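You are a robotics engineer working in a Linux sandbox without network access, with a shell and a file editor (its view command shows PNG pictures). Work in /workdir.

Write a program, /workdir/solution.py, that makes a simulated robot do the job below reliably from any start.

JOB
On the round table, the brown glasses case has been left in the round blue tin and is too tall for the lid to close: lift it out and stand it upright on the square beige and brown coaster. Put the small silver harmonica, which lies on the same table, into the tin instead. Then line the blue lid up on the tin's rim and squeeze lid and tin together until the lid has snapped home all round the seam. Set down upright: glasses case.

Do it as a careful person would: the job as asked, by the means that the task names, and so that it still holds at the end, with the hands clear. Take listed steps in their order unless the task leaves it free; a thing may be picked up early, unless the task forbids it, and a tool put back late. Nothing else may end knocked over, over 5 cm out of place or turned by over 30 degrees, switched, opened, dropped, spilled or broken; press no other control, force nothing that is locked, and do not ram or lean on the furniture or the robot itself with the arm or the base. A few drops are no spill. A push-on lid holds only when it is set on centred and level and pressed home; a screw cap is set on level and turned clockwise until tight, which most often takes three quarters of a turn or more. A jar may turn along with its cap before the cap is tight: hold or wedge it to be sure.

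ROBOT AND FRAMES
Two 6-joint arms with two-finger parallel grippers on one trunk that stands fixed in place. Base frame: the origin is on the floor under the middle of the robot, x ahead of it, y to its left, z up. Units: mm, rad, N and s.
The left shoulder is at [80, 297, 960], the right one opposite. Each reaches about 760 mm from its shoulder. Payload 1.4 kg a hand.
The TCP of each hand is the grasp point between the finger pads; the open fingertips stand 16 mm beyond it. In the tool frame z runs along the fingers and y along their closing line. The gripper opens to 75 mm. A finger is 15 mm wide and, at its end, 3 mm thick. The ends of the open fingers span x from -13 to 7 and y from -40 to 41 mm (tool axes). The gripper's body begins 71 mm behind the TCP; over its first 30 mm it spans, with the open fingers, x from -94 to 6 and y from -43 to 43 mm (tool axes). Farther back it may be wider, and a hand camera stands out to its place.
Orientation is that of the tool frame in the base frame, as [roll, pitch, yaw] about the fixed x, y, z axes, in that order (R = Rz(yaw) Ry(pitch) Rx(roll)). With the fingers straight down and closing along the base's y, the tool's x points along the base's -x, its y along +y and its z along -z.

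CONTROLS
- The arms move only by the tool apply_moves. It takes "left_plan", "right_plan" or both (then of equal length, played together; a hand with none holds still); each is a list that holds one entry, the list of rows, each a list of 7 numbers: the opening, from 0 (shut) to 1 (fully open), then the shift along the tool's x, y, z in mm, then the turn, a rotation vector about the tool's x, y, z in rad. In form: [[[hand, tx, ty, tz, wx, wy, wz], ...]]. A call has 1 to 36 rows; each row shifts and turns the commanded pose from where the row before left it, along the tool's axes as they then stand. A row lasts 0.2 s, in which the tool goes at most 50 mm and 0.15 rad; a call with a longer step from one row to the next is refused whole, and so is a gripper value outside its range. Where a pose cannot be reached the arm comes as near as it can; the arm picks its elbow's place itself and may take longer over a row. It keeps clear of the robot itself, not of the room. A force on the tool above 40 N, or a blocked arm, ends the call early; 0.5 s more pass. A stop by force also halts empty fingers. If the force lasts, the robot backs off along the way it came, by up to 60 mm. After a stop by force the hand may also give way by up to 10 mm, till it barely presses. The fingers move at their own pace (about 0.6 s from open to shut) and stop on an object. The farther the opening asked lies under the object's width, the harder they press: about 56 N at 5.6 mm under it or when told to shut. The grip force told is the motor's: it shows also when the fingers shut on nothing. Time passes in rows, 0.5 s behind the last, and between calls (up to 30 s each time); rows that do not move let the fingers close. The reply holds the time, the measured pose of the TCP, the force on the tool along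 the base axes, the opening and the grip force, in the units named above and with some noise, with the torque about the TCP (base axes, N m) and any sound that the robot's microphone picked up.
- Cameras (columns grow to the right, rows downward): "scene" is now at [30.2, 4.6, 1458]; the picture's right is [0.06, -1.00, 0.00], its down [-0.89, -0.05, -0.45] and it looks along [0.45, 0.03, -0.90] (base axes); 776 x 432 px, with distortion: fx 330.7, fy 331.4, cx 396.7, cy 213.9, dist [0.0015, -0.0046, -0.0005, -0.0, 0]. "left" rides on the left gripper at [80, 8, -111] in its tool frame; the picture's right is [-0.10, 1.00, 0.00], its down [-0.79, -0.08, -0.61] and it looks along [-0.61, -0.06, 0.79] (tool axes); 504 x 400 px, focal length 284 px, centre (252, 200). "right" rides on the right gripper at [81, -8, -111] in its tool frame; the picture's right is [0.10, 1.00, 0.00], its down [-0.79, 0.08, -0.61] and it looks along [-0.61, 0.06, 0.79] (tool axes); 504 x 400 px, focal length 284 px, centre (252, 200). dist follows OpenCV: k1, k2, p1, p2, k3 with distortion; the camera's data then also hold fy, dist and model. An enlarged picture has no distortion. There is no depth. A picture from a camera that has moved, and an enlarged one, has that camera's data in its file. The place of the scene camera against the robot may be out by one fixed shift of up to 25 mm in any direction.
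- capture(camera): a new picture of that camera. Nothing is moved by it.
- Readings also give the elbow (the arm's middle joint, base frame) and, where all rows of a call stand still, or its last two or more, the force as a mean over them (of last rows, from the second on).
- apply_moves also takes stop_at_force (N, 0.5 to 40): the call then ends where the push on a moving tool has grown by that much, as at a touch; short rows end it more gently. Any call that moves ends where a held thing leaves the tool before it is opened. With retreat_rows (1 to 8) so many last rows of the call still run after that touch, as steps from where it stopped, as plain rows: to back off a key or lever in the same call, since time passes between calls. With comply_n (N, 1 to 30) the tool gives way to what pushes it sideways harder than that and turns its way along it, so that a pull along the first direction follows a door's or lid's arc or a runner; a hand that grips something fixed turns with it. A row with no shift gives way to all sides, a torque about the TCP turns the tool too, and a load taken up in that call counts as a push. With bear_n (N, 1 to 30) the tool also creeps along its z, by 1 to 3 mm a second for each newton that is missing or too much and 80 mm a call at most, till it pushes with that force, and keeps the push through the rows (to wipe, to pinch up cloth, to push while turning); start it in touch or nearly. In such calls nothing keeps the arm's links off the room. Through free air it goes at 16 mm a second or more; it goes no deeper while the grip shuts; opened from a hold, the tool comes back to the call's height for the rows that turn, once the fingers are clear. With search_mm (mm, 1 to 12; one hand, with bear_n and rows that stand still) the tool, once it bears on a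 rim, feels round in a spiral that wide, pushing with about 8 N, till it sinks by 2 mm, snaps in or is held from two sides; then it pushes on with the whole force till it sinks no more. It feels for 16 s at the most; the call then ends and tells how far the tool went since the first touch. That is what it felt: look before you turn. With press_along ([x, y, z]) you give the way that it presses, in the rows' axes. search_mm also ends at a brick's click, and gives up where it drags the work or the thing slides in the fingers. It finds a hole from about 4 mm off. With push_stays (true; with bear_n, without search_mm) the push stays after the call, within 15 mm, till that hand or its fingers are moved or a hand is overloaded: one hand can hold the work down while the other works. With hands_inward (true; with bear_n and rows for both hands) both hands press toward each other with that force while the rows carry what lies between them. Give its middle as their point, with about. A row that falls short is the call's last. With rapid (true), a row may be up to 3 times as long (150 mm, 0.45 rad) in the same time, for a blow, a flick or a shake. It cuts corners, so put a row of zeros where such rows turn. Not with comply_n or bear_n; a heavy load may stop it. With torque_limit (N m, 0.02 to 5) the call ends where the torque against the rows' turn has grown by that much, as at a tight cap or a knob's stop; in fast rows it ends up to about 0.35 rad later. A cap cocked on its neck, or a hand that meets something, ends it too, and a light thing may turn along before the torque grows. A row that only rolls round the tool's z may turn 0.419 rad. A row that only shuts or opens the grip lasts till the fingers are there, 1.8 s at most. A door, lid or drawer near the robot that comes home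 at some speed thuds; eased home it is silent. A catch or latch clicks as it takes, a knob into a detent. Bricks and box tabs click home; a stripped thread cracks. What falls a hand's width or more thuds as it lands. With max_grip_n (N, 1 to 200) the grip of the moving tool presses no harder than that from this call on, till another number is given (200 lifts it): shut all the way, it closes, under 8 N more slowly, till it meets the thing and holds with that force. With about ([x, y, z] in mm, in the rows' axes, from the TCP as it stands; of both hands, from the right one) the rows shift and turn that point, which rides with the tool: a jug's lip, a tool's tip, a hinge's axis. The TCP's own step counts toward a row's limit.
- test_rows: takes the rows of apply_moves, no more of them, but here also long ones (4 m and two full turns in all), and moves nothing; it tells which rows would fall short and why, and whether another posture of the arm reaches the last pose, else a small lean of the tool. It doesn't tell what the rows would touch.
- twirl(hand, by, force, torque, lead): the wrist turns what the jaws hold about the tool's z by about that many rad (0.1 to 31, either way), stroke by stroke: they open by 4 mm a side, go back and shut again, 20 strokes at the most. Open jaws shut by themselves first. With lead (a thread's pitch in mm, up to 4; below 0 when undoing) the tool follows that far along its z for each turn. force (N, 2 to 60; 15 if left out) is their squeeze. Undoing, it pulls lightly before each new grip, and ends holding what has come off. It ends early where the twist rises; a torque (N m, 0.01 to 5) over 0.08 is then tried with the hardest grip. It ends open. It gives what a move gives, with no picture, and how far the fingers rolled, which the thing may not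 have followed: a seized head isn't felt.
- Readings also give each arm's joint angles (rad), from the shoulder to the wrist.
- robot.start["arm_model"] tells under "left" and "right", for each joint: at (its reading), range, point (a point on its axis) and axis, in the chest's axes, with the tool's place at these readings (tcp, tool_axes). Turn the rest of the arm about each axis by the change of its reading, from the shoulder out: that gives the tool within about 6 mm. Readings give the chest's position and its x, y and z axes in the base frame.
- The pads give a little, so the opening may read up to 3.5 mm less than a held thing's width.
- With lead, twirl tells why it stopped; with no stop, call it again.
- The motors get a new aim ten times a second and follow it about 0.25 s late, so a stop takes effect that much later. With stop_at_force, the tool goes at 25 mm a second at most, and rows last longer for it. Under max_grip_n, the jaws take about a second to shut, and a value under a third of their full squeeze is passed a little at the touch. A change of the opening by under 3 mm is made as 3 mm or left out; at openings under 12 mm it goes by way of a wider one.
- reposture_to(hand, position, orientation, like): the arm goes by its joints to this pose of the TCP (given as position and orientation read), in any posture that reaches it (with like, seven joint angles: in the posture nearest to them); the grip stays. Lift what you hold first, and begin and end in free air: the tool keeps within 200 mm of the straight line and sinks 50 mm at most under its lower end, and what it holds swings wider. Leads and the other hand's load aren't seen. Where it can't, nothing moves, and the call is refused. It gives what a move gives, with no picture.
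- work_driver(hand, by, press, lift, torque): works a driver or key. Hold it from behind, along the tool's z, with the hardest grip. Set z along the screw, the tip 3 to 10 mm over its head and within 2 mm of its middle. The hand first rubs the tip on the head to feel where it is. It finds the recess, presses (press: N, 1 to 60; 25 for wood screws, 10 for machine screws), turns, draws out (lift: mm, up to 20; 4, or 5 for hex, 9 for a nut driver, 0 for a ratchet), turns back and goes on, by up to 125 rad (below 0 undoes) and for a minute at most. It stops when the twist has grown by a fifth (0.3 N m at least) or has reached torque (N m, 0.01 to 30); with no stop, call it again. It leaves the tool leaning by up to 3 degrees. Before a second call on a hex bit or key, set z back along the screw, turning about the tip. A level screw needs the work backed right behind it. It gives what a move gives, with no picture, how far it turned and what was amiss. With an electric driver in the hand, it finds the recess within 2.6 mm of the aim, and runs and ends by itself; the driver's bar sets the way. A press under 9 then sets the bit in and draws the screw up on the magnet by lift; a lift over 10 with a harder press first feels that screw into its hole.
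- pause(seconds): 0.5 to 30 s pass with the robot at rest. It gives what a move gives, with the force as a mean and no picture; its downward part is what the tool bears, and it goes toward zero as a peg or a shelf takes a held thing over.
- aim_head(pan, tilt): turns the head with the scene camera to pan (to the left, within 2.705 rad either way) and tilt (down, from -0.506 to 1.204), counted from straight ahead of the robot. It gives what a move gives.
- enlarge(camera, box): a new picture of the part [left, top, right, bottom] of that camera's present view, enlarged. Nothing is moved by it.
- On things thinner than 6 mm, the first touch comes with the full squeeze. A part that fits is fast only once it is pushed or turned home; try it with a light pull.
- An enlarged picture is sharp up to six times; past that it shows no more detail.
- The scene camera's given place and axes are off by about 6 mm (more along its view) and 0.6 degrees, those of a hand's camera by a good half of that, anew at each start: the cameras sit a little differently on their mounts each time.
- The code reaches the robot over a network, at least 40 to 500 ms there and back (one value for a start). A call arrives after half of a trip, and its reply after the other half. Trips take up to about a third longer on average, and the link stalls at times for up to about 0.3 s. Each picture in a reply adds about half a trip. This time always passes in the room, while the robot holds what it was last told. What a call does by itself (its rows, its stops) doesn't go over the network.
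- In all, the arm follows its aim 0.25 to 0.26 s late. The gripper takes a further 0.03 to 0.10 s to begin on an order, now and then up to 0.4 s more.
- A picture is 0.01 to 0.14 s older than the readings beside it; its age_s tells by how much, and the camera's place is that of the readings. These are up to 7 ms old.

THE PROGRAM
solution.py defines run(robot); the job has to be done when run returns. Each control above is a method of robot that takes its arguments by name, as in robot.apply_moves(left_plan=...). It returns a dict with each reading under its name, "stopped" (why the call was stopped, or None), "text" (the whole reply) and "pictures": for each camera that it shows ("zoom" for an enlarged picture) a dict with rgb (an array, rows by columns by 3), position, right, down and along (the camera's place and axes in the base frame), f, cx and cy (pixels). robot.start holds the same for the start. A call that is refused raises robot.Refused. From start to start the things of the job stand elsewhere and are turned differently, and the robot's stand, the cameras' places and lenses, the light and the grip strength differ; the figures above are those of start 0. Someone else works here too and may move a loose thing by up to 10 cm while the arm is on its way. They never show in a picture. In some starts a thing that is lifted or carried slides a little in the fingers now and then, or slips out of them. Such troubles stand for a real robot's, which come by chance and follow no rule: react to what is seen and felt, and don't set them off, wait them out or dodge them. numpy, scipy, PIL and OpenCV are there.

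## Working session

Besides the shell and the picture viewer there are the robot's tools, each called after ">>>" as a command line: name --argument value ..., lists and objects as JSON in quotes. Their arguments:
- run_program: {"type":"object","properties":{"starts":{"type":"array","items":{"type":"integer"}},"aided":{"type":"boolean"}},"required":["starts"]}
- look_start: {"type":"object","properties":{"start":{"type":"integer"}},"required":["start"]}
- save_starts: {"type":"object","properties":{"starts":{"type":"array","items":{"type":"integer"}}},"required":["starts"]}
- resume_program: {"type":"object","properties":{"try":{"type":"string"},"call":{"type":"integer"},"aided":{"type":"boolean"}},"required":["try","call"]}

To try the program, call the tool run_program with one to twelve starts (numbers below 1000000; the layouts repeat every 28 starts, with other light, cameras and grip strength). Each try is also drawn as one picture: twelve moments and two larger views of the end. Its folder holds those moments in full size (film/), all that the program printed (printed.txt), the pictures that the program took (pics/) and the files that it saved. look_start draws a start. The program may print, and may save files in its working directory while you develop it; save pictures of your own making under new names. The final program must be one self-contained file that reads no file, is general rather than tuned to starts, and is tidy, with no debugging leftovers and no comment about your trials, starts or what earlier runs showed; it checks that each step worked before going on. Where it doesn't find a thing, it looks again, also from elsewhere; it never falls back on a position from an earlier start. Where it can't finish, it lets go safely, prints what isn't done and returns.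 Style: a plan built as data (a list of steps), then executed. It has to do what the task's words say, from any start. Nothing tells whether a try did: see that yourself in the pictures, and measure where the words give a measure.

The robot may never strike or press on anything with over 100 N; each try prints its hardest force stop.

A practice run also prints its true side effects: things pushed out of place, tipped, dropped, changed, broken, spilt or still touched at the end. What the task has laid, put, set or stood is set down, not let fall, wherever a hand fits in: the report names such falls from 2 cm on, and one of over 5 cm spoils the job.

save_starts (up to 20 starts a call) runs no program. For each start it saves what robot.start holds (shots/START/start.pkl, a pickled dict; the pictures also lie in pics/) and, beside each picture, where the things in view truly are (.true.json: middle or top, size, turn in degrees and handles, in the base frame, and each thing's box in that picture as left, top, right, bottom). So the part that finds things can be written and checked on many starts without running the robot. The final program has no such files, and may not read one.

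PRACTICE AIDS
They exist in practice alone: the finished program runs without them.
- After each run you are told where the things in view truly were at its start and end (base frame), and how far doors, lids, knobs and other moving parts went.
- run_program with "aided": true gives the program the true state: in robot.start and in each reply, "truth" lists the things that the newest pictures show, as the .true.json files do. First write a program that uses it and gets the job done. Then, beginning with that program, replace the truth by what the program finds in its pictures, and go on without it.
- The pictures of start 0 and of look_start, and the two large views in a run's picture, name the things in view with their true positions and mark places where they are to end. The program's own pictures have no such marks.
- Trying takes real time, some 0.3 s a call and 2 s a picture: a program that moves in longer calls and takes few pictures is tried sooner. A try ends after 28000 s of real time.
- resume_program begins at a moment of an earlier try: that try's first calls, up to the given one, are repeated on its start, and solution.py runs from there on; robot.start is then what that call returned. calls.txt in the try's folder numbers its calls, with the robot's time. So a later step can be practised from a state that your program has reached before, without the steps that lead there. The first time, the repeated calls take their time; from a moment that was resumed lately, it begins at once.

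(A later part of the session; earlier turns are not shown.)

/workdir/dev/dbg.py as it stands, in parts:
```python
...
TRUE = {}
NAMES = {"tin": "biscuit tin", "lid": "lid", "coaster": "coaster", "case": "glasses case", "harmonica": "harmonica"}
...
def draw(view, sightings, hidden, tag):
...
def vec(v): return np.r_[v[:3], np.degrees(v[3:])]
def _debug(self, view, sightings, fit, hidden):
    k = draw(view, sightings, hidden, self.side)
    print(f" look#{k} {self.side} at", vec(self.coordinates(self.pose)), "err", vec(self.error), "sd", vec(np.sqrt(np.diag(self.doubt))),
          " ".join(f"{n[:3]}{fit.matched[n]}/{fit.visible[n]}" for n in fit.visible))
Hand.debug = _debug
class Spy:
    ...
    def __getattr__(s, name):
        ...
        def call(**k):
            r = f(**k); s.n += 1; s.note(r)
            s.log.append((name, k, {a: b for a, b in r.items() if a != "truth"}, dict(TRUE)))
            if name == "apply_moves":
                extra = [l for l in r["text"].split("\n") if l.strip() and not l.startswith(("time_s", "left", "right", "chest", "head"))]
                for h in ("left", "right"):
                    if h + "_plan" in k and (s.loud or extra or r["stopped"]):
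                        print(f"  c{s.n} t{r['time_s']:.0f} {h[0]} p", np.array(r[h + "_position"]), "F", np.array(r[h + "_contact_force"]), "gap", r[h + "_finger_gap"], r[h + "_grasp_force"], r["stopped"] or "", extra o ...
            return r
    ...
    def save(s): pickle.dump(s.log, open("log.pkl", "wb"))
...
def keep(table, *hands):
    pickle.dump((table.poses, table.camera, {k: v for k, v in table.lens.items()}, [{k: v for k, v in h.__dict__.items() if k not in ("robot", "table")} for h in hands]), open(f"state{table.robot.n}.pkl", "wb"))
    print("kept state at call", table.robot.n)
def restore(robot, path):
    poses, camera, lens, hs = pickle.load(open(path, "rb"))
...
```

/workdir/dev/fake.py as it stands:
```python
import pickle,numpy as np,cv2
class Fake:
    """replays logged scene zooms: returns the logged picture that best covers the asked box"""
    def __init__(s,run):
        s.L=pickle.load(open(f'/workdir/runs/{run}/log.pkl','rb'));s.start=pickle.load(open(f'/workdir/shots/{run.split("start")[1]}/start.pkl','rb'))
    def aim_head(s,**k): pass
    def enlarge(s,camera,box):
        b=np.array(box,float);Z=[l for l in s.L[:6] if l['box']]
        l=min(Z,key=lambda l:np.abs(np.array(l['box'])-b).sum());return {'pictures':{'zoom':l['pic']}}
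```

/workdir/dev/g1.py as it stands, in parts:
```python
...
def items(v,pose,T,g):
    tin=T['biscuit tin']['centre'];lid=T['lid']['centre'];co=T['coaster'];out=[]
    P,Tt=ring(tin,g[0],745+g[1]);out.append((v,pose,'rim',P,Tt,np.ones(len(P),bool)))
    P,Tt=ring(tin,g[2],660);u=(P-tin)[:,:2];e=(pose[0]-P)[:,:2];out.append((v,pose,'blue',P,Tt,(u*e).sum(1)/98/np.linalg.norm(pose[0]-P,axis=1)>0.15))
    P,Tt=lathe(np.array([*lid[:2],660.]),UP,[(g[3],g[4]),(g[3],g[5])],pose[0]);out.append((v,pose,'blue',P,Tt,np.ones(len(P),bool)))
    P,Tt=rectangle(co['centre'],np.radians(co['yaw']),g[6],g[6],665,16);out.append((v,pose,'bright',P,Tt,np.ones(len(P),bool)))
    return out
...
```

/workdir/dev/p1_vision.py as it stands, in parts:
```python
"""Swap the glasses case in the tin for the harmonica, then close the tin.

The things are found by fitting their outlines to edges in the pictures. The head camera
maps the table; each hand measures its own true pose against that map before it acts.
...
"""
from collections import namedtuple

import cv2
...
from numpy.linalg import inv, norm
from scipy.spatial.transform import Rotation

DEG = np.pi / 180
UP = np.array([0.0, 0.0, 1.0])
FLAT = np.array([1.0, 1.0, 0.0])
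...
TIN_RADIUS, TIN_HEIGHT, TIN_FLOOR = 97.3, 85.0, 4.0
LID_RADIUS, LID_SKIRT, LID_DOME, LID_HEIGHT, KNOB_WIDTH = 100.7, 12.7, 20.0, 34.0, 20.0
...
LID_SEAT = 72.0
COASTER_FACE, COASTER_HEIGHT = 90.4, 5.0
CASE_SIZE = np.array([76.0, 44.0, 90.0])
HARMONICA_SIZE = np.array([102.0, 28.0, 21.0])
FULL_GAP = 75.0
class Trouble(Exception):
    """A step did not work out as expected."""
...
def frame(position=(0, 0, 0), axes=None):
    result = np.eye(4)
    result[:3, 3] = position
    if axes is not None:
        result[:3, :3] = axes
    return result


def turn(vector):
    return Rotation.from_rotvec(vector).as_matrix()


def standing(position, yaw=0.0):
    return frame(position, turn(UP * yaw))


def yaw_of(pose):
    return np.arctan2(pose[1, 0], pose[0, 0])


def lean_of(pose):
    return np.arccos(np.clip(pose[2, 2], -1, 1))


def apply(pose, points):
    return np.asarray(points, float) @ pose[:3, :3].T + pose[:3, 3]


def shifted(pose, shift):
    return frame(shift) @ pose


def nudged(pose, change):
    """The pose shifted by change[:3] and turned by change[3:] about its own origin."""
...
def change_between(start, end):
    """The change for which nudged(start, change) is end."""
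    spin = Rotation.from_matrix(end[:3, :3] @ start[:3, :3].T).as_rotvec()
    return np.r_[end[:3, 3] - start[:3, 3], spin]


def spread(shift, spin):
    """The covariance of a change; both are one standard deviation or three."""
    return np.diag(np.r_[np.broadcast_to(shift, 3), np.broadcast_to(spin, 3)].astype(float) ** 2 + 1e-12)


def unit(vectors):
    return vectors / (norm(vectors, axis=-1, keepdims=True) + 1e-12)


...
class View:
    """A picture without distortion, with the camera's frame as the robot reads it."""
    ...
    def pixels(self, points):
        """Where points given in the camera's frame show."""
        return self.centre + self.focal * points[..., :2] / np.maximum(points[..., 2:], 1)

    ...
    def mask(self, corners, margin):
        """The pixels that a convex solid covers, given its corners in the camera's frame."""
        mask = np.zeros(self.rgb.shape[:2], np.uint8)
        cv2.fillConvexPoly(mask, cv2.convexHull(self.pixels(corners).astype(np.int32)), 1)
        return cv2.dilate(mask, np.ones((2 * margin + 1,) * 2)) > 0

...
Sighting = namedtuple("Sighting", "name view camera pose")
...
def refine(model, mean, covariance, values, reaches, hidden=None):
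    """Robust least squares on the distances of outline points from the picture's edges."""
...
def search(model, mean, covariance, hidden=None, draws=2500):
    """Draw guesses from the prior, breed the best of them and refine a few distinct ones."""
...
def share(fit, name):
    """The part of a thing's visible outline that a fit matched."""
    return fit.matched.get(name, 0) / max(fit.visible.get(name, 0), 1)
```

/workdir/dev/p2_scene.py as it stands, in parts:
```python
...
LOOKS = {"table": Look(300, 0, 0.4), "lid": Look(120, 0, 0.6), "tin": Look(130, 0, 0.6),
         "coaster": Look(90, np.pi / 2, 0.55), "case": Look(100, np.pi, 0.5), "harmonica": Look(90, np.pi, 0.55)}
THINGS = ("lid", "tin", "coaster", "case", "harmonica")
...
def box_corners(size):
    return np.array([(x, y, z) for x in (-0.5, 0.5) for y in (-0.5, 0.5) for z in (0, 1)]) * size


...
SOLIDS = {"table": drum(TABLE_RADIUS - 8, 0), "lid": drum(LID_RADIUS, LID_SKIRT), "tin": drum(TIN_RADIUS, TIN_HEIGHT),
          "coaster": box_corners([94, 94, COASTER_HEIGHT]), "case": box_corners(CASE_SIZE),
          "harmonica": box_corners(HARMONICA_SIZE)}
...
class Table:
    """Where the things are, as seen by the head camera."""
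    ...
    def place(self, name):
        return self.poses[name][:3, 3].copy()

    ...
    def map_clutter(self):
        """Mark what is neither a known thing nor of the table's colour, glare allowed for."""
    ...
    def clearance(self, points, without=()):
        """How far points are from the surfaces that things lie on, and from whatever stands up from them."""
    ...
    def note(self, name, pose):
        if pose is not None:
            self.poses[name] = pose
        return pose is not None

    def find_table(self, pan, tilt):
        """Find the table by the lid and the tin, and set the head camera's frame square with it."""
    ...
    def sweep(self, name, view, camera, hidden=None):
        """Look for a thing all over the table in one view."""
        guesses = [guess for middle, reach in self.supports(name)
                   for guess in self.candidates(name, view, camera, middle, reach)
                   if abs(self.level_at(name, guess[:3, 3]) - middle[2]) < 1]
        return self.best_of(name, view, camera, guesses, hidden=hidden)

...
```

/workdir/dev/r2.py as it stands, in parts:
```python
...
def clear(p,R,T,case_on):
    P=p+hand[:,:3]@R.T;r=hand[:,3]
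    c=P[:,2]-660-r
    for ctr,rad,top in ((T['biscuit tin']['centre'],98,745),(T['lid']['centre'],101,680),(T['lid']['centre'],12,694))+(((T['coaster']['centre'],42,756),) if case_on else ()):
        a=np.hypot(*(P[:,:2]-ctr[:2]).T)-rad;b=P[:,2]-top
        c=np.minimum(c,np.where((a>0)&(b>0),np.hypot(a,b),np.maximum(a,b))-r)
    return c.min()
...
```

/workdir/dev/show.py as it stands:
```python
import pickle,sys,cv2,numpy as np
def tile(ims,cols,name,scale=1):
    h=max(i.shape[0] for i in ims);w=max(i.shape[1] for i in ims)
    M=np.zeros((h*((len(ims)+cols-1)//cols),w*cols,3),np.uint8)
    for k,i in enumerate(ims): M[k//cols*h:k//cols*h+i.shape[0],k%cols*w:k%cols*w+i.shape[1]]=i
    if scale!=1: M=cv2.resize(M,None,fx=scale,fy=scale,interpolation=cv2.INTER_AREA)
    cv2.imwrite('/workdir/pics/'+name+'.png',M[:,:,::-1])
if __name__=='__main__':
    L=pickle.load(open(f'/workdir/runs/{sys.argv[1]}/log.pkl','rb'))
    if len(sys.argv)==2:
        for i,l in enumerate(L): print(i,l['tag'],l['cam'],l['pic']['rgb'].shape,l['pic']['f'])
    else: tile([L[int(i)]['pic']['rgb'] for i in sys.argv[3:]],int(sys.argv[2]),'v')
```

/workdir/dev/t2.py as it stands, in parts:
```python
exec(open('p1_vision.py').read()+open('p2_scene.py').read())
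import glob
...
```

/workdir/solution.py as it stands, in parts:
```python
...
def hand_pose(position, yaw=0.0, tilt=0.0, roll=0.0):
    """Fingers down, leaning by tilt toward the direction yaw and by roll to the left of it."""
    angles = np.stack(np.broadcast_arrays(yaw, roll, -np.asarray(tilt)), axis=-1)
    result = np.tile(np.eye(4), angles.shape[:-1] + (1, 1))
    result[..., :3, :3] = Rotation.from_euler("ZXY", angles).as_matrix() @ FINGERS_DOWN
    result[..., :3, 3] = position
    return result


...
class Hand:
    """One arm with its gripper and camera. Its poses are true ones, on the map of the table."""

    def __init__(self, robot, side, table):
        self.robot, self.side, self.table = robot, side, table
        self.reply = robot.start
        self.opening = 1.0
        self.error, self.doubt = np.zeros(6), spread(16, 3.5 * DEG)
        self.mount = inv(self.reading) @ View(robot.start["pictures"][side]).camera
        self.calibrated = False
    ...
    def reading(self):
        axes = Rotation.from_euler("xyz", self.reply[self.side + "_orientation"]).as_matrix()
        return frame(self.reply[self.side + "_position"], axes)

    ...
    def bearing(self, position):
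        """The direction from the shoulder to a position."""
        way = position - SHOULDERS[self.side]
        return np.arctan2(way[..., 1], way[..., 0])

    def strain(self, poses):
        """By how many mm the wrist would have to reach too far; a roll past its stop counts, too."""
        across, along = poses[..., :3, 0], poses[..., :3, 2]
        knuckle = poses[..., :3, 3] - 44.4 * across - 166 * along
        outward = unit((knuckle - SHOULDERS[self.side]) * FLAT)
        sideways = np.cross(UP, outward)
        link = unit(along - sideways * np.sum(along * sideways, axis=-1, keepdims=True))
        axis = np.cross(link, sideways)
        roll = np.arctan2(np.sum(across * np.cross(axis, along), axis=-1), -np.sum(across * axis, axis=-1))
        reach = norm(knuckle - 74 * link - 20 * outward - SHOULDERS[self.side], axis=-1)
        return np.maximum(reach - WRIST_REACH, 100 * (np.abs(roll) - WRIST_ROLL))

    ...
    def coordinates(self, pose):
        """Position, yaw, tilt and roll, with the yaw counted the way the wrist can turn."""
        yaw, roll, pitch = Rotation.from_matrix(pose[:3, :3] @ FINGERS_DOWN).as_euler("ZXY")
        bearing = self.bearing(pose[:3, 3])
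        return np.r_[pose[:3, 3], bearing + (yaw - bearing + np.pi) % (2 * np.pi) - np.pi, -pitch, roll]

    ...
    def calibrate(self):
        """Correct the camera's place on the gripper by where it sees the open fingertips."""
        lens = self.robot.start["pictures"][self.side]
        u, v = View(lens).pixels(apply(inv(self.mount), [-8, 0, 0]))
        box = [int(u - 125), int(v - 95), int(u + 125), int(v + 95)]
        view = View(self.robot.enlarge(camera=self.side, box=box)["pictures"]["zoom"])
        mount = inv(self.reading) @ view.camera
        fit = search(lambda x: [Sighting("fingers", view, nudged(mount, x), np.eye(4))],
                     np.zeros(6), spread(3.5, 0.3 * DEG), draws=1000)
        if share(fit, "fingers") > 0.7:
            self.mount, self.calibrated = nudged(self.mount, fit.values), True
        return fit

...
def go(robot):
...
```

```bash
cd /workdir/dev; cat > p3_hand.py <<'E'


# ---------------------------------------------------------------------------- the hands

SHOULDERS = {"left": np.array([60.0, 300.0, 960.0]), "right": np.array([60.0, -300.0, 960.0])}
PARKED = {"left": (250, 420, 1020), "right": (260, -210, 980)}
WRIST_REACH, WRIST_ROLL = 507.0, 1.95
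FINGERS_DOWN = np.diag([-1.0, 1.0, -1.0])
GRIP_WIDTHS = {"case": CASE_SIZE[1], "harmonica": HARMONICA_SIZE[1], "lid": KNOB_WIDTH}
PLANAR = np.eye(6)[[0, 1, 5]]

# The gripper in the tool frame: a finger (y counted from its inner face), the body, the camera on its arm.
FINGER_END = np.array([(6, 0, 16), (-6, 0, 16), (6, 3, 16), (-6, 3, 16)], float)
FINGER_ROOT = np.array([(6, 0, -58), (-60, 0, -58), (6, 27, -58), (-60, 27, -58)], float)
BODY = np.array([(x, y, z) for x in np.linspace(6, -94, 6) for y in np.linspace(-43, 43, 5) for z in (-71, -101)])
CAMERA_ARM = np.linspace((89, 0, -123), (10, 0, -135), 4)


def hand_pose(position, yaw=0.0, tilt=0.0, roll=0.0):
    """Fingers down, leaning by tilt toward the direction yaw and by roll to the left of it."""
    angles = np.stack(np.broadcast_arrays(yaw, roll, -np.asarray(tilt)), axis=-1)
    result = np.tile(np.eye(4), angles.shape[:-1] + (1, 1))
    result[..., :3, :3] = Rotation.from_euler("ZXY", angles).as_matrix() @ FINGERS_DOWN
    result[..., :3, 3] = position
    return result


def fingers(gap):
    points = np.linspace(FINGER_END, FINGER_ROOT, 5).reshape(-1, 3) + [0, gap / 2, 0]
    return [points, points * [1, -1, 1]]


def skin(gap):
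    """Balls that stand for the gripper: their middles in the tool frame and their radii."""
    parts = [(np.vstack(fingers(gap)), 0.0), (BODY[::2], 6.0), (CAMERA_ARM[:1], 32.0), (CAMERA_ARM[1:], 16.0)]
    return np.vstack([points for points, _ in parts]), np.hstack([[radius] * len(points) for points, radius in parts])


def carried(poses, points):
    """The places of points that ride with each of many poses."""
    return points @ np.swapaxes(poses[..., :3, :3], -1, -2) + poses[..., None, :3, 3]


class Hand:
    """One arm with its gripper and camera. Its poses are true ones, on the map of the table."""

    def __init__(self, robot, side, table):
        self.robot, self.side, self.table = robot, side, table
        self.reply = robot.start
        self.opening = 1.0
        self.error, self.doubt = np.zeros(6), spread(16, 3.5 * DEG)
        self.mount = inv(self.reading) @ View(robot.start["pictures"][side]).camera
        self.calibrated = False
        self.load, self.grip = None, np.eye(4)
        self.sounds = []

    @property
    def reading(self):
        axes = Rotation.from_euler("xyz", self.reply[self.side + "_orientation"]).as_matrix()
        return frame(self.reply[self.side + "_position"], axes)

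    @property
    def pose(self):
        return nudged(self.reading, self.error)

    @property
    def gap(self):
        return self.reply[self.side + "_finger_gap"]

    def bearing(self, position):
        """The direction from the shoulder to a position."""
        way = position - SHOULDERS[self.side]
        return np.arctan2(way[1], way[0])

    def strain(self, poses):
        """By how many mm the wrist would have to reach too far; a roll past its stop counts, too."""
        across, along = poses[..., :3, 0], poses[..., :3, 2]
        knuckle = poses[..., :3, 3] - self.error[:3] - 44.4 * across - 166 * along - SHOULDERS[self.side]
        outward = unit(knuckle * FLAT)
        sideways = np.cross(UP, outward)
        link = unit(along - sideways * np.sum(along * sideways, axis=-1, keepdims=True))
        axis = np.cross(link, sideways)
        roll = np.arctan2(np.sum(across * np.cross(axis, along), axis=-1), -np.sum(across * axis, axis=-1))
        reach = norm(knuckle - 74 * link - 20 * outward, axis=-1)
        return np.maximum(reach - WRIST_REACH, 100 * (np.abs(roll) - WRIST_ROLL))

    # -------- moving

    def coordinates(self, pose):
        """Position, yaw, tilt and roll, with the yaw counted the way the wrist can turn."""
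        yaw, roll, pitch = Rotation.from_matrix(pose[:3, :3] @ FINGERS_DOWN).as_euler("ZXY")
        bearing = self.bearing(pose[:3, 3])
        return np.r_[pose[:3, 3], bearing + (yaw - bearing + np.pi) % (2 * np.pi) - np.pi, -pitch, roll]

    def path(self, start, end, step):
        start, end = self.coordinates(start), self.coordinates(end)
        count = int(max(norm((end - start)[:3]) / step, np.abs(end - start)[3:].sum() / 0.13)) + 1
        points = np.linspace(start, end, count + 1)
        return hand_pose(points[:, :3], *points[:, 3:].T)

    def play(self, rows, **options):
        """Run rows of shifts and turns, and see to it that they ran through with the load still held."""
        before = self.reading
        for first in range(0, len(rows), 36):
            plan = [[self.opening, *map(float, row)] for row in rows[first:first + 36]]
            try:
                self.reply = self.robot.apply_moves(**{self.side + "_plan": [plan]}, **options)
            except self.robot.Refused as refusal:
                raise Trouble(f"a move was refused ({refusal})") from refusal
            self.sounds += [self.reply["heard"]] if self.reply.get("heard") else []
            if self.reply["stopped"]:
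                break
        change = change_between(before, self.reading)
        way = min(norm(change[:3]) / 200 + norm(change[3:]), 1.5)
        self.doubt = self.doubt + spread(1.0 + 5 * way, (0.3 + 1.5 * way) * DEG)
        if self.load and self.gap < GRIP_WIDTHS[self.load] / 2:
            lost, self.load = self.load, None
            raise Trouble(f"the {lost} slipped out of the fingers")
        if self.reply["stopped"]:
            raise Trouble(f"the {self.side} arm was stopped ({self.reply['stopped']})")

    def move(self, pose, step=None):
        """Go straight to a pose."""
        path = self.path(self.reading, nudged(pose, -self.error), step or (22.0 if self.load else 35.0))
        self.play([change_between(np.eye(4), inv(a) @ b) for a, b in zip(path, path[1:])])

    def travel(self, goal):
        """Rise as far as needed to pass over everything, and go to the goal or to above it."""
        points, radii = skin(self.gap)
        if self.load:
            points, radii = np.vstack([points, apply(self.grip, SOLIDS[self.load])]), np.r_[radii, 0 * SOLIDS[self.load][:, 0]]
        for level in self.table.level + np.arange(40, 301, 10):
            start, end = (shifted(pose, max(level - pose[2, 3], 0) * UP) for pose in (self.pose, goal))
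            if np.min(self.table.clearance(carried(self.path(start, end, 15), points)) - radii) > 32:
                break
        for _ in range(2):
            if start[2, 3] - self.pose[2, 3] > 8:
                self.move(start)
        self.move(end)

    def set_gap(self, gap):
        self.opening = float(np.clip(gap / FULL_GAP, 0, 1))
        self.play(np.zeros((2, 6)))

    def park(self):
        """Leave the table and the head camera's view of it."""
        goal = nudged(hand_pose(PARKED[self.side]), self.error)
        if norm((goal - self.pose)[:3, 3]) > 30:
            (self.move if self.table.free_width is None else self.travel)(goal)

    # -------- seeing

    def calibrate(self):
        """Correct the camera's place on the gripper by where it sees the open fingertips."""
        u, v = View(self.robot.start["pictures"][self.side]).pixels(apply(inv(self.mount), [-8, 0, 0]))
        box = [int(u - 125), int(v - 95), int(u + 125), int(v + 95)]
        view = View(self.robot.enlarge(camera=self.side, box=box)["pictures"]["zoom"])
        mount = inv(self.reading) @ view.camera
        fit = search(lambda x: [Sighting("fingers", view, nudged(mount, x), np.eye(4))],
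                     np.zeros(6), spread(3.5, 0.3 * DEG), draws=1000)
        if share(fit, "fingers") > 0.75:
            self.mount, self.calibrated = nudged(self.mount, fit.values), True

    def blind_spots(self, views):
        """A test for the points that other things, the gripper and its load hide; views are pairs with cameras."""
        covered = {}
        for view, camera in views:
            seen = inv(camera) @ self.pose
            gripper = np.any([view.mask(apply(seen, part), 5) for part in fingers(self.gap) + [BODY]], axis=0)
            load = view.mask(apply(seen @ self.grip, SOLIDS[self.load]), 4) if self.load else False
            covered[view] = gripper, gripper | load

        def hidden(sighting, points):
            view = sighting.view
            u, v = np.clip(view.pixels(apply(inv(sighting.camera), points)), 0, view.size - 1).astype(int).T
            return covered[view][sighting.name != self.load][v, u] | self.table.hidden(sighting, points)

        return hidden

    def picture(self):
        return View(self.robot.capture(camera=self.side)["pictures"][self.side])

    def look(self, target=None):
        """Measure where the hand truly is, and make sure that the target is still in its place."""
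        if not self.calibrated and self.opening == 1:
            self.calibrate()
        view, reading, poses = self.picture(), self.reading, dict(self.table.poses)
        hidden = self.blind_spots([(view, self.pose @ self.mount)])

        def model(x):
            camera = nudged(reading, x[..., :6]) @ self.mount
            return [Sighting(name, view, camera, nudged(pose, x[..., 6 + 3 * k:9 + 3 * k] @ PLANAR) if x.shape[-1] > 6 else pose)
                    for k, (name, pose) in enumerate(poses.items())]

        rough = search(model, self.error, self.doubt, hidden)
        slack = np.ravel([(2.5, 2.5, 3 * DEG) if name == target else (1.5, 1.5, 1.5 * DEG) for name in poses])
        fit = refine(model, np.r_[self.error, 0 * slack], block_diag(self.doubt, np.diag(slack ** 2)),
                     np.r_[rough.values, 0 * slack], (6, 4, 3, 3), hidden)
        self.debug(view, model(fit.values), fit, hidden)  # DEV
        borne_out = [name for name in fit.visible if share(fit, name) >= LOOKS[name].proof]
        if sum(fit.matched[name] for name in borne_out) < 14:
            raise Trouble(f"the {self.side} hand camera does not recognise the table")
        self.error, self.doubt = fit.values[:6], fit.covariance[:6, :6]
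        if target in borne_out:
            self.table.poses[target] = model(fit.values)[list(poses).index(target)].pose
        elif fit.visible.get(target, 0) >= 14:
            raise Trouble(f"the {target} is not where it was")

    def gauge_lid(self, target=None):
        """Measure the held lid with both cameras: in the fingers, and against the table."""
        reading, grip, head = self.reading, self.grip, self.table.camera
        near, far = self.picture(), self.table.picture((self.pose @ grip)[:3, 3], LOOKS["lid"].reach + 10)
        hidden = self.blind_spots([(near, self.pose @ self.mount), (far, head)])

        def model(x):
            hand = nudged(reading, x[..., :6])
            lid = hand @ nudged(np.eye(4), x[..., 6:]) @ grip
            return [Sighting("lid", near, hand @ self.mount, lid), Sighting("lid", far, head, lid)]

        fit = search(model, np.r_[self.error, np.zeros(6)],
                     block_diag(self.doubt + spread(1, 0.3 * DEG), spread(1.5, 2.5 * DEG)), hidden, draws=1000)
        self.debug(near, model(fit.values), fit, hidden, far)  # DEV
        if share(fit, "lid") < LOOKS["lid"].proof:
            raise Trouble("the lid in the fingers is not seen well")
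        self.error, self.doubt = fit.values[:6], fit.covariance[:6, :6]
        self.grip = nudged(np.eye(4), fit.values[6:]) @ grip
E
cat > p4_job.py <<'E'


# ---------------------------------------------------------------------------- planning

# A way to move a thing: the hand's pose and finger gap as it takes it, both in the thing's frame,
# the hand's pose in that frame once the thing lies square in the fingers, and the goal in a landmark's frame.
Transfer = namedtuple("Transfer", "cost hand hold gap settled goal")


def holds(name, gap):
    """Ways to take hold of a thing, each as taken and as settled in the fingers, with its awkwardness."""
    yaws, offsets, tilts, rolls = {
        "case": ((0, 180), [0], range(0, 41, 5), [0]),
        "harmonica": ((0, 180), range(-30, 31, 10), range(-15, 51, 5), range(-20, 21, 5)),
        "lid": (range(0, 360, 15), [0], range(0, 31, 5), [0])}[name]
    yaw, offset, tilt, roll = (grid.ravel() for grid in np.meshgrid(yaws, offsets, tilts, rolls))
    taken, settled = (hand_pose((0, 0, 0), yaw * DEG, tilt * DEG, lean * DEG) for lean in (roll, 0))
    tips = {"case": 42.0, "harmonica": 3.0, "lid": LID_DOME + 2}[name]
    position = np.outer(offset, [1, 0, 0]) - 8 * taken[:, :3, 2]
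    position[:, 2] = tips - carried(taken, np.vstack(fingers(gap)))[..., 2].min(1)
    taken[:, :3, 3] = settled[:, :3, 3] = position
    return taken, settled, 0.5 * np.abs(offset) + 0.6 * np.abs(tilt) + 1.5 * np.abs(roll) + 0.1 * roll ** 2


def difficulty(hand, poses, gap, name):
    """What it costs to bring a hand to each of these poses at a thing; infinite where it cannot be done."""
    strain = np.maximum(hand.strain(poses), hand.strain(shifted(poses, 60 * UP)))
    cost = np.where(strain > 0, np.inf, 1.2 * np.maximum(strain + 15, 0) + 0.02 * strain)
    rows = np.isfinite(cost)
    if rows.any():
        points, radii = skin(gap)
        below, beside = (np.min(room - radii, axis=-1) for room in hand.table.clearance(carried(poses[rows], points), [name]))
        cost[rows] += np.where((below < 0) | (beside < 3), np.inf, 2.5 * np.maximum(16 - beside, 0))
    return cost


def plan_transfer(hands, name, pose, landmark, goals):
    """The easiest way to move a thing from a pose to one of the goals, given with their costs; or None."""
    best = None
    for hand in hands:
        for spare, penalty in ((30, 0), (16, 10)):
            gap = GRIP_WIDTHS[name] + spare
            taken, settled, cost = holds(name, gap)
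            cost = cost + penalty + difficulty(hand, pose @ taken, gap, name)
            rows = [k for k in np.argsort(cost)[:60] if np.isfinite(cost[k])]
            for goal, extra in goals if rows else []:
                total = cost[rows] + extra + difficulty(hand, hand.table.poses[landmark] @ goal @ settled[rows], gap, name)
                if total.min() < (best.cost if best else np.inf):
                    k = rows[np.argmin(total)]
                    best = Transfer(total.min(), hand, taken[k], gap, settled[k], goal)
    return best


COASTER_GOALS = [(standing(COASTER_HEIGHT * UP, yaw * DEG), 0) for yaw in range(0, 360, 90)]
FLOOR_GOALS = [(standing(TIN_FLOOR * UP, yaw * DEG) @ frame((shift, 0, 0)), 0.1 * abs(shift))
               for yaw in range(0, 360, 30) for shift in (-18, 0, 18)]
SEAT_GOALS = [(standing(LID_SEAT * UP, yaw * DEG), 0) for yaw in range(0, 360, 15)]
LID_SPOTS = [standing((LID_DOME - 2) * UP, yaw * DEG) @ frame((0, 58, 0)) for yaw in range(0, 360, 20)]
HALF_TURN = standing((0, 0, 0), np.pi)
EASY = 35


# ---------------------------------------------------------------------------- the job

class Job:
    def __init__(self, robot):
        self.table = Table(robot)
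        self.left, self.right = self.hands = [Hand(robot, side, self.table) for side in ("left", "right")]

    # -------- taking stock

    def survey(self):
        """With the hands out of the way, find every thing anew."""
        table = self.table
        for hand in self.hands:
            hand.park()
        if "table" not in table.poses and not any(table.find_table(*aim) for aim in HEAD_AIMS):
            table.poses = {}
            raise Trouble("the table with the tin and its lid is not to be seen")
        shut_in = table.near("lid", "tin", 30) and self.harmonica_is_in_tin()
        missing = table.survey([name for name in THINGS if not (shut_in and name == "harmonica")])
        table.map_clutter()
        self.report(missing)  # DEV
        for hand in self.hands:
            if missing:
                missing = self.search_with(hand, missing)
        if missing:
            raise Trouble("not found: " + ", ".join(missing))

    def search_with(self, hand, names):
        """Look for things with a hand's camera; gives those that are still missing."""
        self.look_over_table(hand)
        view, camera = hand.picture(), hand.pose @ hand.mount
        hidden = hand.blind_spots([(view, camera)])
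        missing = [name for name in names if not self.table.note(name, self.table.sweep(name, view, camera, hidden))]
        hand.park()
        return missing

    def look_over_table(self, hand):
        bearing = hand.bearing(self.table.place("table"))
        position = SHOULDERS[hand.side] * FLAT + apply(standing((0, 0, 0), bearing), (380, 0, self.table.level + 240))
        hand.opening = 1.0
        hand.move(hand_pose(position, bearing, -10 * DEG))
        hand.look()

    def case_is_on_coaster(self):
        return self.table.near("case", "coaster", 12)

    def harmonica_is_in_tin(self):
        return self.table.near("harmonica", "tin", TIN_RADIUS - 30)

    def harmonica_is_in_reach(self):
        if self.harmonica_is_in_tin():
            return True
        way = self.plan_stowing(self.table.poses["harmonica"])
        return way is not None and (way.cost < EASY or self.table.near("harmonica", "lid", LID_RADIUS))

    def lid_is_home(self):
        sounds = [word for hand in self.hands for sound in hand.sounds for word in re.findall("snap|pop", str(sound))]
        return self.table.near("lid", "tin", 6) and sounds[-1:] == ["snap"]

    # -------- handling

    def approach(self, hand, landmark, goal, heights, tolerance, look):
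        """Bring the hand's grip down over a goal in a landmark's frame, measuring and correcting at each height."""
        def aim(height):
            return shifted(self.table.poses[landmark] @ goal, height * UP)

        hand.travel(aim(heights[0]) @ inv(hand.grip))
        look(landmark)
        for height in heights:
            for _ in range(4):
                hand.move(aim(height) @ inv(hand.grip))
                look(landmark)
                miss = change_between(hand.pose @ hand.grip, aim(height))
                if norm(miss[:2]) < tolerance and miss[2] > -3.5 - height / 4 and norm(miss[3:]) < tolerance * DEG:
                    break
            if norm(miss[:2]) > 4 + tolerance:
                raise Trouble(f"the {hand.side} hand does not get to the {landmark}")

    def pick(self, name, way):
        hand = way.hand
        self.look_over_table(hand)
        hand.grip, hand.opening = inv(way.hold), way.gap / FULL_GAP
        over = {"case": 50.0, "harmonica": 20.0, "lid": 14.0}[name]
        self.approach(hand, name, np.eye(4), (over + 8, 0), 4.0, hand.look)
        hand.set_gap(0)
        if abs(hand.gap - GRIP_WIDTHS[name]) > 5:
            raise Trouble(f"the fingers did not shut on the {name}")
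        square = inv(way.settled)
        in_fingers = change_between(square, inv(hand.pose) @ self.table.poses.pop(name))
        hand.load, hand.grip = name, nudged(square, in_fingers * [1, 0, 1, 0, 1, 0])

    def set_down(self, hand, pose):
        """Lower the load onto a surface, let the soft arm bear lightly on it and let go."""
        hand.move(shifted(pose, -4 * UP) @ inv(hand.grip), step=8)
        self.release(hand, pose)

    def release(self, hand, pose):
        name, hand.load = hand.load, None
        hand.set_gap(GRIP_WIDTHS[name] + 26)
        hand.move(shifted(hand.pose, 75 * UP), step=20)
        self.table.poses[name] = pose

    @contextmanager
    def holding(self, name, way):
        """Pick a thing up; if what follows goes wrong, put it back where it was."""
        if way is None:
            raise Trouble(f"there is no way to move the {name}")
        hand = way.hand
        self.pick(name, way)
        origin = hand.pose @ hand.grip
        try:
            yield hand
        except Trouble:
            if hand.load:
                hand.travel(shifted(origin, 20 * UP) @ inv(hand.grip))
                hand.move(shifted(origin, 20 * UP) @ inv(hand.grip))
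                self.set_down(hand, origin)
            raise

    def transfer(self, name, way, landmark):
        with self.holding(name, way) as hand:
            self.approach(hand, landmark, way.goal, (45, 15), 3.0, hand.look)
            self.set_down(hand, self.table.poses[landmark] @ way.goal)

    def let_go(self):
        """Open the fingers where they are, after a step has gone wrong."""
        for hand in self.hands:
            if hand.opening == 0:
                hand.load = None
                hand.set_gap(hand.gap + 25)

    # -------- the steps

    def plan_stowing(self, pose):
        return plan_transfer([self.left], "harmonica", pose, "tin", FLOOR_GOALS)

    def fetch_harmonica(self):
        """Lay the harmonica on the lid, from where the hand at the tin can take it from straight above."""
        lid = self.table.poses["lid"]
        onward = [(spot, self.plan_stowing(lid @ spot)) for spot in LID_SPOTS]
        goals = [(spot @ flip, way.cost) for spot, way in onward if way for flip in (np.eye(4), HALF_TURN)]
        self.transfer("harmonica", plan_transfer(self.hands, "harmonica", self.table.poses["harmonica"], "lid", goals), "lid")

    def stand_case(self):
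        self.transfer("case", plan_transfer(self.hands, "case", self.table.poses["case"], "coaster", COASTER_GOALS), "coaster")

    def stow_harmonica(self):
        self.transfer("harmonica", self.plan_stowing(self.table.poses["harmonica"]), "tin")

    def close_tin(self):
        way = plan_transfer([self.left], "lid", self.table.poses["lid"], "tin", SEAT_GOALS)
        with self.holding("lid", way) as hand:
            seat = self.table.poses["tin"] @ way.goal
            for _ in range(3):
                self.approach(hand, "tin", way.goal, (32, 20), 1.3, hand.gauge_lid)
                if self.seat_lid(hand, seat) and self.press_lid(hand):
                    return self.release(hand, seat)
            raise Trouble("the lid does not snap home")

    def seat_lid(self, hand, seat):
        """Lower the lid over the rim. Where it catches, it tips: sliding it toward the high side frees it."""
        hand.move(shifted(seat, -6 * UP) @ inv(hand.grip), step=5)
        for _ in range(4):
            hand.gauge_lid()
            lid = hand.pose @ hand.grip
            off = lid[:3, 3] - seat[:3, 3]
            if off[2] < 3.5 and lean_of(lid) < 2.5 * DEG:
                return True
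            uphill = -unit(FLAT * (off + 100 * lid[:3, 2]))
            hand.move(shifted(hand.pose, 6 * uphill - 3 * UP), step=2)
        return False

    def press_lid(self, hand):
        """Squeeze the lid onto the tin, which the table backs, harder and harder until it snaps."""
        hand.sounds.clear()
        for force in (12, 22, 30):
            hand.play(np.zeros((16, 6)), bear_n=force)
            if any("snap" in str(sound) for sound in hand.sounds):
                return True
        return False


HEAD_AIMS = [(0.25, 1.05), (0.0, 0.95), (0.5, 0.95), (0.25, 1.2), (-0.3, 1.05)]
ROUNDS = 14

Step = namedtuple("Step", "title is_done action")
PLAN = [
    Step("bring the harmonica within reach of the hand at the tin", Job.harmonica_is_in_reach, Job.fetch_harmonica),
    Step("stand the glasses case on the coaster", Job.case_is_on_coaster, Job.stand_case),
    Step("lay the harmonica in the tin", Job.harmonica_is_in_tin, Job.stow_harmonica),
    Step("line the lid up and press it home", Job.lid_is_home, Job.close_tin),
]


def run(robot):
    """Look at the table, do the first step that is not done, and look again, until none is left."""
    job, left_to_do = Job(robot), PLAN
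    for rounds_left in range(ROUNDS, -1, -1):
        try:
            job.let_go()
            job.survey()
            left_to_do = [step for step in PLAN if not step.is_done(job)]
            if not left_to_do or not rounds_left:
                break
            print("Next:", left_to_do[0].title)
            left_to_do[0].action(job)
        except Trouble as trouble:
            print("Trouble:", trouble)
    print("Not done: " + "; ".join(step.title for step in left_to_do) if left_to_do else "The job is done.")
E
python3 - <<'E'
s=open('p1_vision.py').read()
s=s.replace('''from collections import namedtuple
''','''import re
from collections import namedtuple
from contextlib import contextmanager
''').replace('''from scipy.spatial''','''from scipy.linalg import block_diag
from scipy.spatial''')
open('p1_vision.py','w').write(s)
s=open('dbg.py').read()
s=s.replace('''def _debug(self, view, sightings, fit, hidden):
    k = draw(view, sightings, hidden, self.side)
    print(f" look#{k} {self.side} at", vec(self.coordinates(self.pose)), "err", vec(self.error), "sd", vec(np.sqrt(np.diag(self.doubt))),
          " ".join(f"{n[:3]}{fit.matched[n]}/{fit.visible[n]}" for n in fit.visible))
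''','''def _debug(self, view, sightings, fit, hidden, far=None):
    k = draw(view, sightings, hidden, self.side)
    if far: draw(far, sightings, hidden, "head")
    e = fit.values[:6]
    print(f" look#{k} {self.side[0]}", vec(self.coordinates(nudged(self.reading, e))), "err", vec(e), "sd", np.sqrt(np.diag(fit.covariance))[:3],
          " ".join(f"{n[:3]}{fit.matched[n]}/{fit.visible[n]}" for n in fit.visible))
    if far:
        p = sightings[0].pose; t = TRUE.get("lid"); u = TRUE.get("biscuit tin")
        print("    LID off", p[:3, 3] - self.table.place("tin"), "axis", np.degrees(p[:2, 2]), "TRUE", t and u and (np.array(t["centre"]) - [*u["centre"][:2], 677], t["tilt"]))
def _report(job, missing):
    t = job.table; o = t.place("tin") if "tin" in t.poses else np.zeros(3)
    k = draw(t.overview, [Sighting(n, t.overview, t.camera, p) for n, p in t.poses.items()], t.hidden, "survey")
    im = cv2.imread(f"o{k:02d}.png"); im[np.abs(t.free_width) < 2] = (0, 255, 0); cv2.imwrite(f"o{k:02d}.png", im)
    print(f"SURVEY#{k} tin", o, " ".join(f"{n[:3]} {p[:3, 3] - o} {yaw_of(p) / DEG:.0f}" for n, p in t.poses.items() if n not in ("tin", "table")), "missing", missing)
    if TRUE:
        u = np.array([*TRUE["biscuit tin"]["centre"][:2], 660])
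        print("   TRUE tin", u, " ".join(f"{n[:3]} {np.r_[TRUE[m]['centre'][:2], TRUE[m]['foot_top_z'][0]] - u} {TRUE[m]['yaw']:.0f}/{TRUE[m]['tilt']}" for n, m in NAMES.items() if n != "tin" and m in TRUE))
    keep(t, *job.hands)
Job.report = _report
_pick = Job.pick
def pick(job, name, way):
    h = way.hand
    print(f"PICK {name} {h.side} cost {way.cost:.0f} gap {way.gap}", vec(h.coordinates(job.table.poses[name] @ way.hold)), "off", way.hold[:3, 3], "goal", way.goal[:3, 3], round(yaw_of(way.goal) / DEG), "strain", round(float(h.strain(job.table.poses[name] @ way.hold))))
    _pick(job, name, way)
    print("    gripped gap", h.gap, "grip change", vec(change_between(inv(way.settled), h.grip)))
Job.pick = pick
_cal = Hand.calibrate
def cal(h):
    m = h.mount; _cal(h); print("    calibrated", h.calibrated, vec(change_between(m, h.mount)))
Hand.calibrate = cal
_run = run
def run(robot):
    robot = Spy(robot)
    try: _run(robot)
    finally: robot.save()
''')
s=s.replace('''pickle.dump((table.poses, table.camera, {k: v for k, v in table.lens.items()}, [''','''pickle.dump((table.poses, table.camera, dict(table.lens), [''').replace('''    print("kept state at call", table.robot.n)\n''','')
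open('dbg.py','w').write(s)
E
cat > build.sh <<'E'
#!/bin/bash
# ./build.sh dbg.py [eN.py] -> dev build;  ./build.sh -> clean build
cd /workdir/dev
if [ $# -eq 0 ]; then cat p1_vision.py p2_scene.py p3_hand.py p4_job.py | grep -v '# DEV$' > ../solution.py
else cat p1_vision.py p2_scene.py p3_hand.py p4_job.py "$@" > ../solution.py; fi
python3 -m py_compile ../solution.py
E
cat > t3.py <<'E'
exec(open('p1_vision.py').read()+open('p2_scene.py').read()+open('p3_hand.py').read()+open('p4_job.py').read())
import glob,time
from fake import Fake
from show import tile
np.set_printoptions(precision=1,suppress=True,linewidth=170)
def vec(v): return np.r_[v[:3], np.degrees(v[3:])]
ims=[]
for f in sorted(glob.glob('../runs/005_*/log.pkl')):
    r=Fake(f[8:-8]);j=Job(r);t=j.table;t0=time.time();t.find_table(0,0);m=t.survey(THINGS);t.map_clutter();t1=time.time()
    im=t.overview.rgb.copy();im[np.abs(t.free_width)<2]=(0,255,0);ims.append(im[:,150:630])
    o=t.place('tin')-[*r.L[5]['T']['biscuit tin']['centre'][:2],660]
    for h in j.hands: h.error[:3]=o
    print(f[8:-8],m,round(t1-t0,1),j.harmonica_is_in_reach())
    def tr(name,way,lm):
        if way is None: print('   ',name,None);return
        print('   ',name,way.hand.side,round(way.cost),way.gap,vec(way.hand.coordinates(t.poses[name]@way.hold)),way.hold[0,3].round(),'->',vec(way.hand.coordinates(t.poses[lm]@way.goal@way.settled)),round(time.time()-t1,1));t.poses[name]=t.poses[lm]@way.goal
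    j.transfer=tr;j.fetch_harmonica();j.stand_case();j.stow_harmonica();tr('lid',plan_transfer([j.left],'lid',t.poses['lid'],'tin',SEAT_GOALS),'tin')
tile(ims,5,'v',0.6)
E
python3 t3.py
```

```text
005_start0 [] 1.8 False
    harmonica right 84 58.0 [619.3 -44.6 687.9  11.1  40.    0. ] -15.0 -> [412.6  72.9 705.9  20.   40.   -0. ] 2.6
    case left 30 74.0 [485.8 238.8 731.6 -88.7  30.    0. ] 4.0 -> [616.5 125.4 732.6   0.6  30.   -0. ] 2.6
    harmonica left 11 58.0 [415.5  74.  706.8  20.   15.   -0. ] -12.0 -> [454.4 234.1 692.8   0.   15.    0. ] 2.7
    lid left -2 50.0 [ 446.7   23.6  706.8 -120.     0.     0. ] 0.0 -> [484.5 234.1 778.8  60.    0.    0. ] 2.8
005_start1 [] 1.7 False
    harmonica left 75 58.0 [567.8  58.6 697.9  31.1  25.   -0. ] -13.0 -> [376.5 118.  715.9  20.   25.    0. ] 2.7
    case left 17 60.0 [451.5 278.8 739.9 -89.    0.    0. ] 0.0 -> [584.7 166.7 740.9  89.5  -0.    0. ] 2.7
    harmonica left 10 58.0 [377.8 118.4 715.9  20.   15.    0. ] -12.0 -> [420.4 278.  701.9  -0.   15.   -0. ] 2.8
    lid left -4 50.0 [408.9  68.1 715.9 -90.   -0.    0. ] 0.0 -> [450.5 278.  787.9  45.    0.   -0. ] 2.9
005_start12 [] 1.7 False
    harmonica right 113 58.0 [604.9 -24.5 693.4  93.8  45.  -10. ] -6.0 -> [428.9  82.5 711.4  20.   45.   -0. ] 2.6
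    case left 30 74.0 [495.1 244.3 732.3 -89.4  30.    0. ] 4.0 -> [625.1 129.2 733.3   0.1  30.   -0. ] 2.6
    harmonica left 11 58.0 [423.2  79.4 707.5  20.   15.   -0. ] -12.0 -> [464.  239.3 693.5   0.   15.    0. ] 2.7
    lid left -2 50.0 [ 454.4   29.   707.5 -120.     0.     0. ] 0.0 -> [494.1 239.3 779.5  60.    0.    0. ] 2.8
005_start19 [] 1.7 False
    harmonica left 95 58.0 [568.7  66.5 686.3 -52.4  15.    5. ] 12.0 -> [368.8 117.  704.3  20.   15.    0. ] 2.7
    case left 15 60.0 [441.1 278.2 725.6 -89.    0.    0. ] 0.0 -> [574.9 167.1 726.6  90.   -0.   -0. ] 2.7
    harmonica left 10 58.0 [368.6 117.6 701.6  20.   15.    0. ] 12.0 -> [409.9 277.3 687.6  -0.   15.   -0. ] 2.8
    lid left -4 50.0 [399.8  67.3 701.6 -90.   -0.   -0. ] 0.0 -> [439.9 277.3 773.6  45.   -0.   -0. ] 2.9
005_start2 [] 1.7 False
    harmonica right 89 58.0 [595.4 -11.4 678.   72.6  45.   -0. ] -16.0 -> [310.8 107.  696.   20.   45.    0. ] 2.7
    case left 11 60.0 [387.  269.  721.4 -89.3   0.   -0. ] 0.0 -> [521.  157.  722.4  89.8  -0.   -0. ] 2.7
    harmonica left 10 58.0 [314.2 108.3 697.4  20.   15.    0. ] -12.0 -> [356.3 268.  683.4   0.   15.   -0. ] 2.8
    lid left -6 50.0 [345.4  57.9 697.4   0.   -0.   -0. ] 0.0 -> [386.3 268.  769.4 -30.    0.    0. ] 2.9
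005_start21 [] 1.7 False
    harmonica right 124 58.0 [552.5   9.3 714.3 -76.3  -5.   15. ] -1.0 -> [397.4 -33.5 732.3 -20.   -5.   -0. ] 2.5
    case left 30 74.0 [457.6 238.7 749.9 -89.1  30.    0. ] 4.0 -> [588.  123.9 750.9   0.1  30.   -0. ] 2.5
    harmonica left 11 58.0 [386.8 -27.4 724.9 -20.   10.   -0. ] 11.0 -> [445.2 233.6 710.9  -0.   10.    0. ] 2.6
    lid left -2 50.0 [ 417.3   23.2  725.1 -120.    -0.     0. ] 0.0 -> [456.6 233.6 797.1  60.    0.    0. ] 2.7
005_start5 [] 1.7 False
    harmonica right 134 58.0 [663.2 -22.4 698.6  59.7  50.  -10. ] -36.0 -> [391.9 104.7 716.6  20.   50.   -0. ] 2.5
    case left 24 74.0 [487.3 276.1 738.5 -89.3  25.    0. ] 3.0 -> [617.8 161.5 739.5  -0.2  25.   -0. ] 2.5
    harmonica left 11 58.0 [414.8 112.1 713.4  20.   15.   -0. ] -12.0 -> [456.2 271.8 699.4   0.   15.    0. ] 2.7
    lid left -3 50.0 [446.   61.7 713.4  45.    0.   -0. ] 0.0 -> [486.3 271.8 785.4 -75.   -0.   -0. ] 2.7
005_start6 [] 1.7 False
    harmonica right 95 58.0 [584.9  -1.3 696.9  86.4  40.   -5. ] -15.0 -> [369.6  78.9 714.9  20.   40.   -0. ] 2.7
    case left 23 74.0 [442.1 244.  738.1 -88.9  25.    0. ] 3.0 -> [574.4 131.1 739.1   0.6  25.   -0. ] 2.7
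    harmonica left 11 58.0 [372.6  79.5 713.   20.   15.   -0. ] -12.0 -> [411.3 239.7 699.    0.   15.    0. ] 2.9
    lid left -4 50.0 [403.8  29.1 713.   30.   -0.   -0. ] 0.0 -> [441.3 239.7 785.   45.    0.   -0. ] 2.9
005_start9 [] 1.7 False
    harmonica right 71 58.0 [526.9 -68.2 691.6  74.7  15.   -0. ] -12.0 -> [355.6  72.7 709.6  20.   15.   -0. ] 2.8
    case left 23 74.0 [427.2 236.9 734.6 -89.2  25.    0. ] 3.0 -> [558.2 122.7 735.6   0.1  25.   -0. ] 2.8
    harmonica left 11 58.0 [355.6  72.7 709.6  20.   15.   -0. ] -12.0 -> [396.3 232.6 695.6  -0.   15.    0. ] 2.9
    lid left -4 50.0 [386.8  22.4 709.6  30.   -0.   -0. ] 0.0 -> [426.4 232.6 781.6  45.    0.    0. ] 3.0
```

View /workdir/pics/v.png

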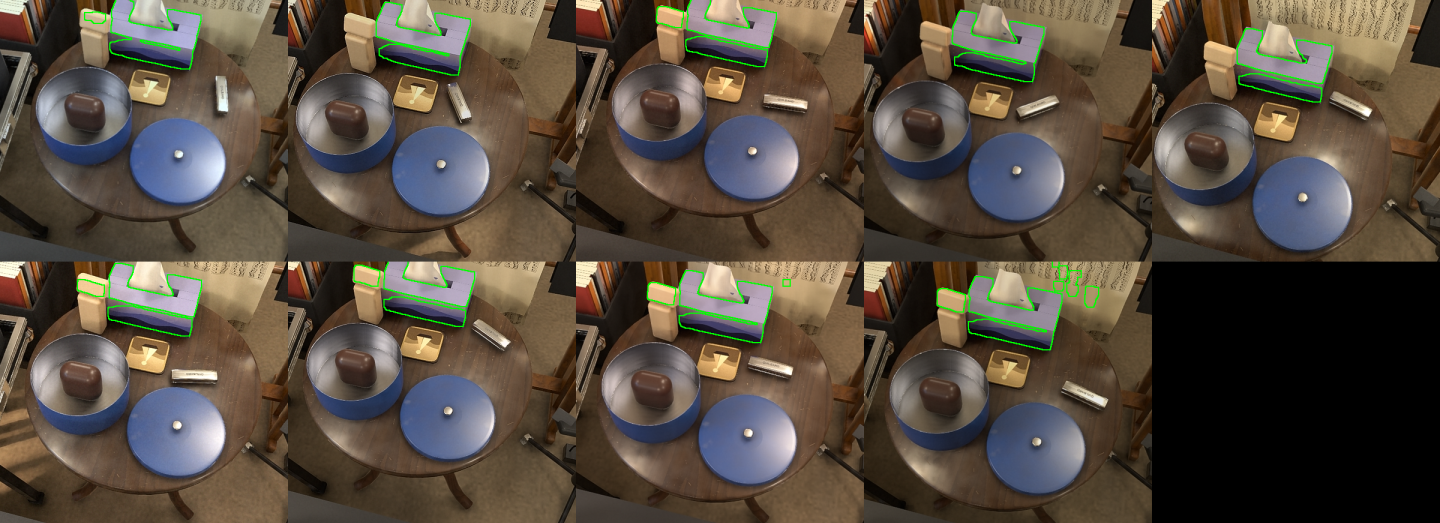

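```bash
cd /workdir/dev; cat > t4.py <<'E'
exec(open('p1_vision.py').read()+open('p2_scene.py').read())
import glob
from fake import Fake
np.set_printoptions(precision=2,suppress=True,linewidth=170)
for f in sorted(glob.glob('../runs/005_*/log.pkl')):
    r=Fake(f[8:-8]);t=Table(r);t.find_table(0,0);t.survey(THINGS);view=t.overview
    masks = {name: view.mask(apply(inv(t.camera) @ pose, SOLIDS[name]), 4) for name, pose in t.poses.items()}
    top = masks.pop("table");known = np.any(list(masks.values()), axis=0)
    C=[cv2.medianBlur(view.channels[name], 5) for name in ("blue", "light","brown")];C=[c-np.median(c[top&~known]) for c in C]
    out=[]
    for p in ((172,32,20),(172,32,60),(172,32,100)):
        u,v=view.pixels(apply(inv(t.camera),t.place('tin')+p)).astype(int);out.append(np.array([c[v,u] for c in C]))
    near=top&~known&~view.mask(apply(inv(t.camera),t.place('tin')+box_corners([200,300,150])+[260,-50,0]),0)
    print(f[8:-8],*out,'table tint',np.percentile(C[0][near],[1,99.5]),'warm light',np.percentile(C[1][near&(C[0]<0.05)],[99,99.9]))
E
python3 t4.py
```

```text
005_start0 [-0.05  0.3  -0.01] [-0.04  0.49 -0.03] [ 0.    0.75 -0.04] table tint [-0.3   0.19] warm light [0.39 0.52]
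005_start1 [-0.05  0.36 -0.03] [-0.03  0.45 -0.03] [ 0.02  0.73 -0.05] table tint [-0.29  0.22] warm light [0.25 0.35]
005_start12 [-0.09  0.45 -0.01] [-0.07  0.59 -0.02] [-0.02  0.8  -0.04] table tint [-0.3   0.18] warm light [0.28 0.42]
005_start19 [-0.09  0.3   0.  ] [-0.08  0.4  -0.  ] [-0.06  0.65 -0.02] table tint [-0.29  0.2 ] warm light [0.3  0.36]
005_start2 [-0.1   0.28 -0.  ] [-0.09  0.38 -0.  ] [-0.08  0.65 -0.02] table tint [-0.34  0.21] warm light [0.26 0.31]
005_start21 [-0.06  0.42 -0.02] [-0.05  0.62 -0.03] [ 0.03  0.83 -0.07] table tint [-0.26  0.25] warm light [0.26 0.43]
005_start5 [-0.1   0.41 -0.  ] [-0.08  0.51 -0.02] [-0.04  0.76 -0.02] table tint [-0.27  0.2 ] warm light [0.25 0.32]
005_start6 [-0.06  0.38 -0.01] [-0.05  0.6  -0.02] [-0.02  0.83 -0.04] table tint [-0.29  0.21] warm light [0.28 0.41]
005_start9 [-0.09  0.54  0.  ] [-0.08  0.69 -0.01] [-0.02  0.9  -0.03] table tint [-0.29  0.19] warm light [0.18 0.28]
```

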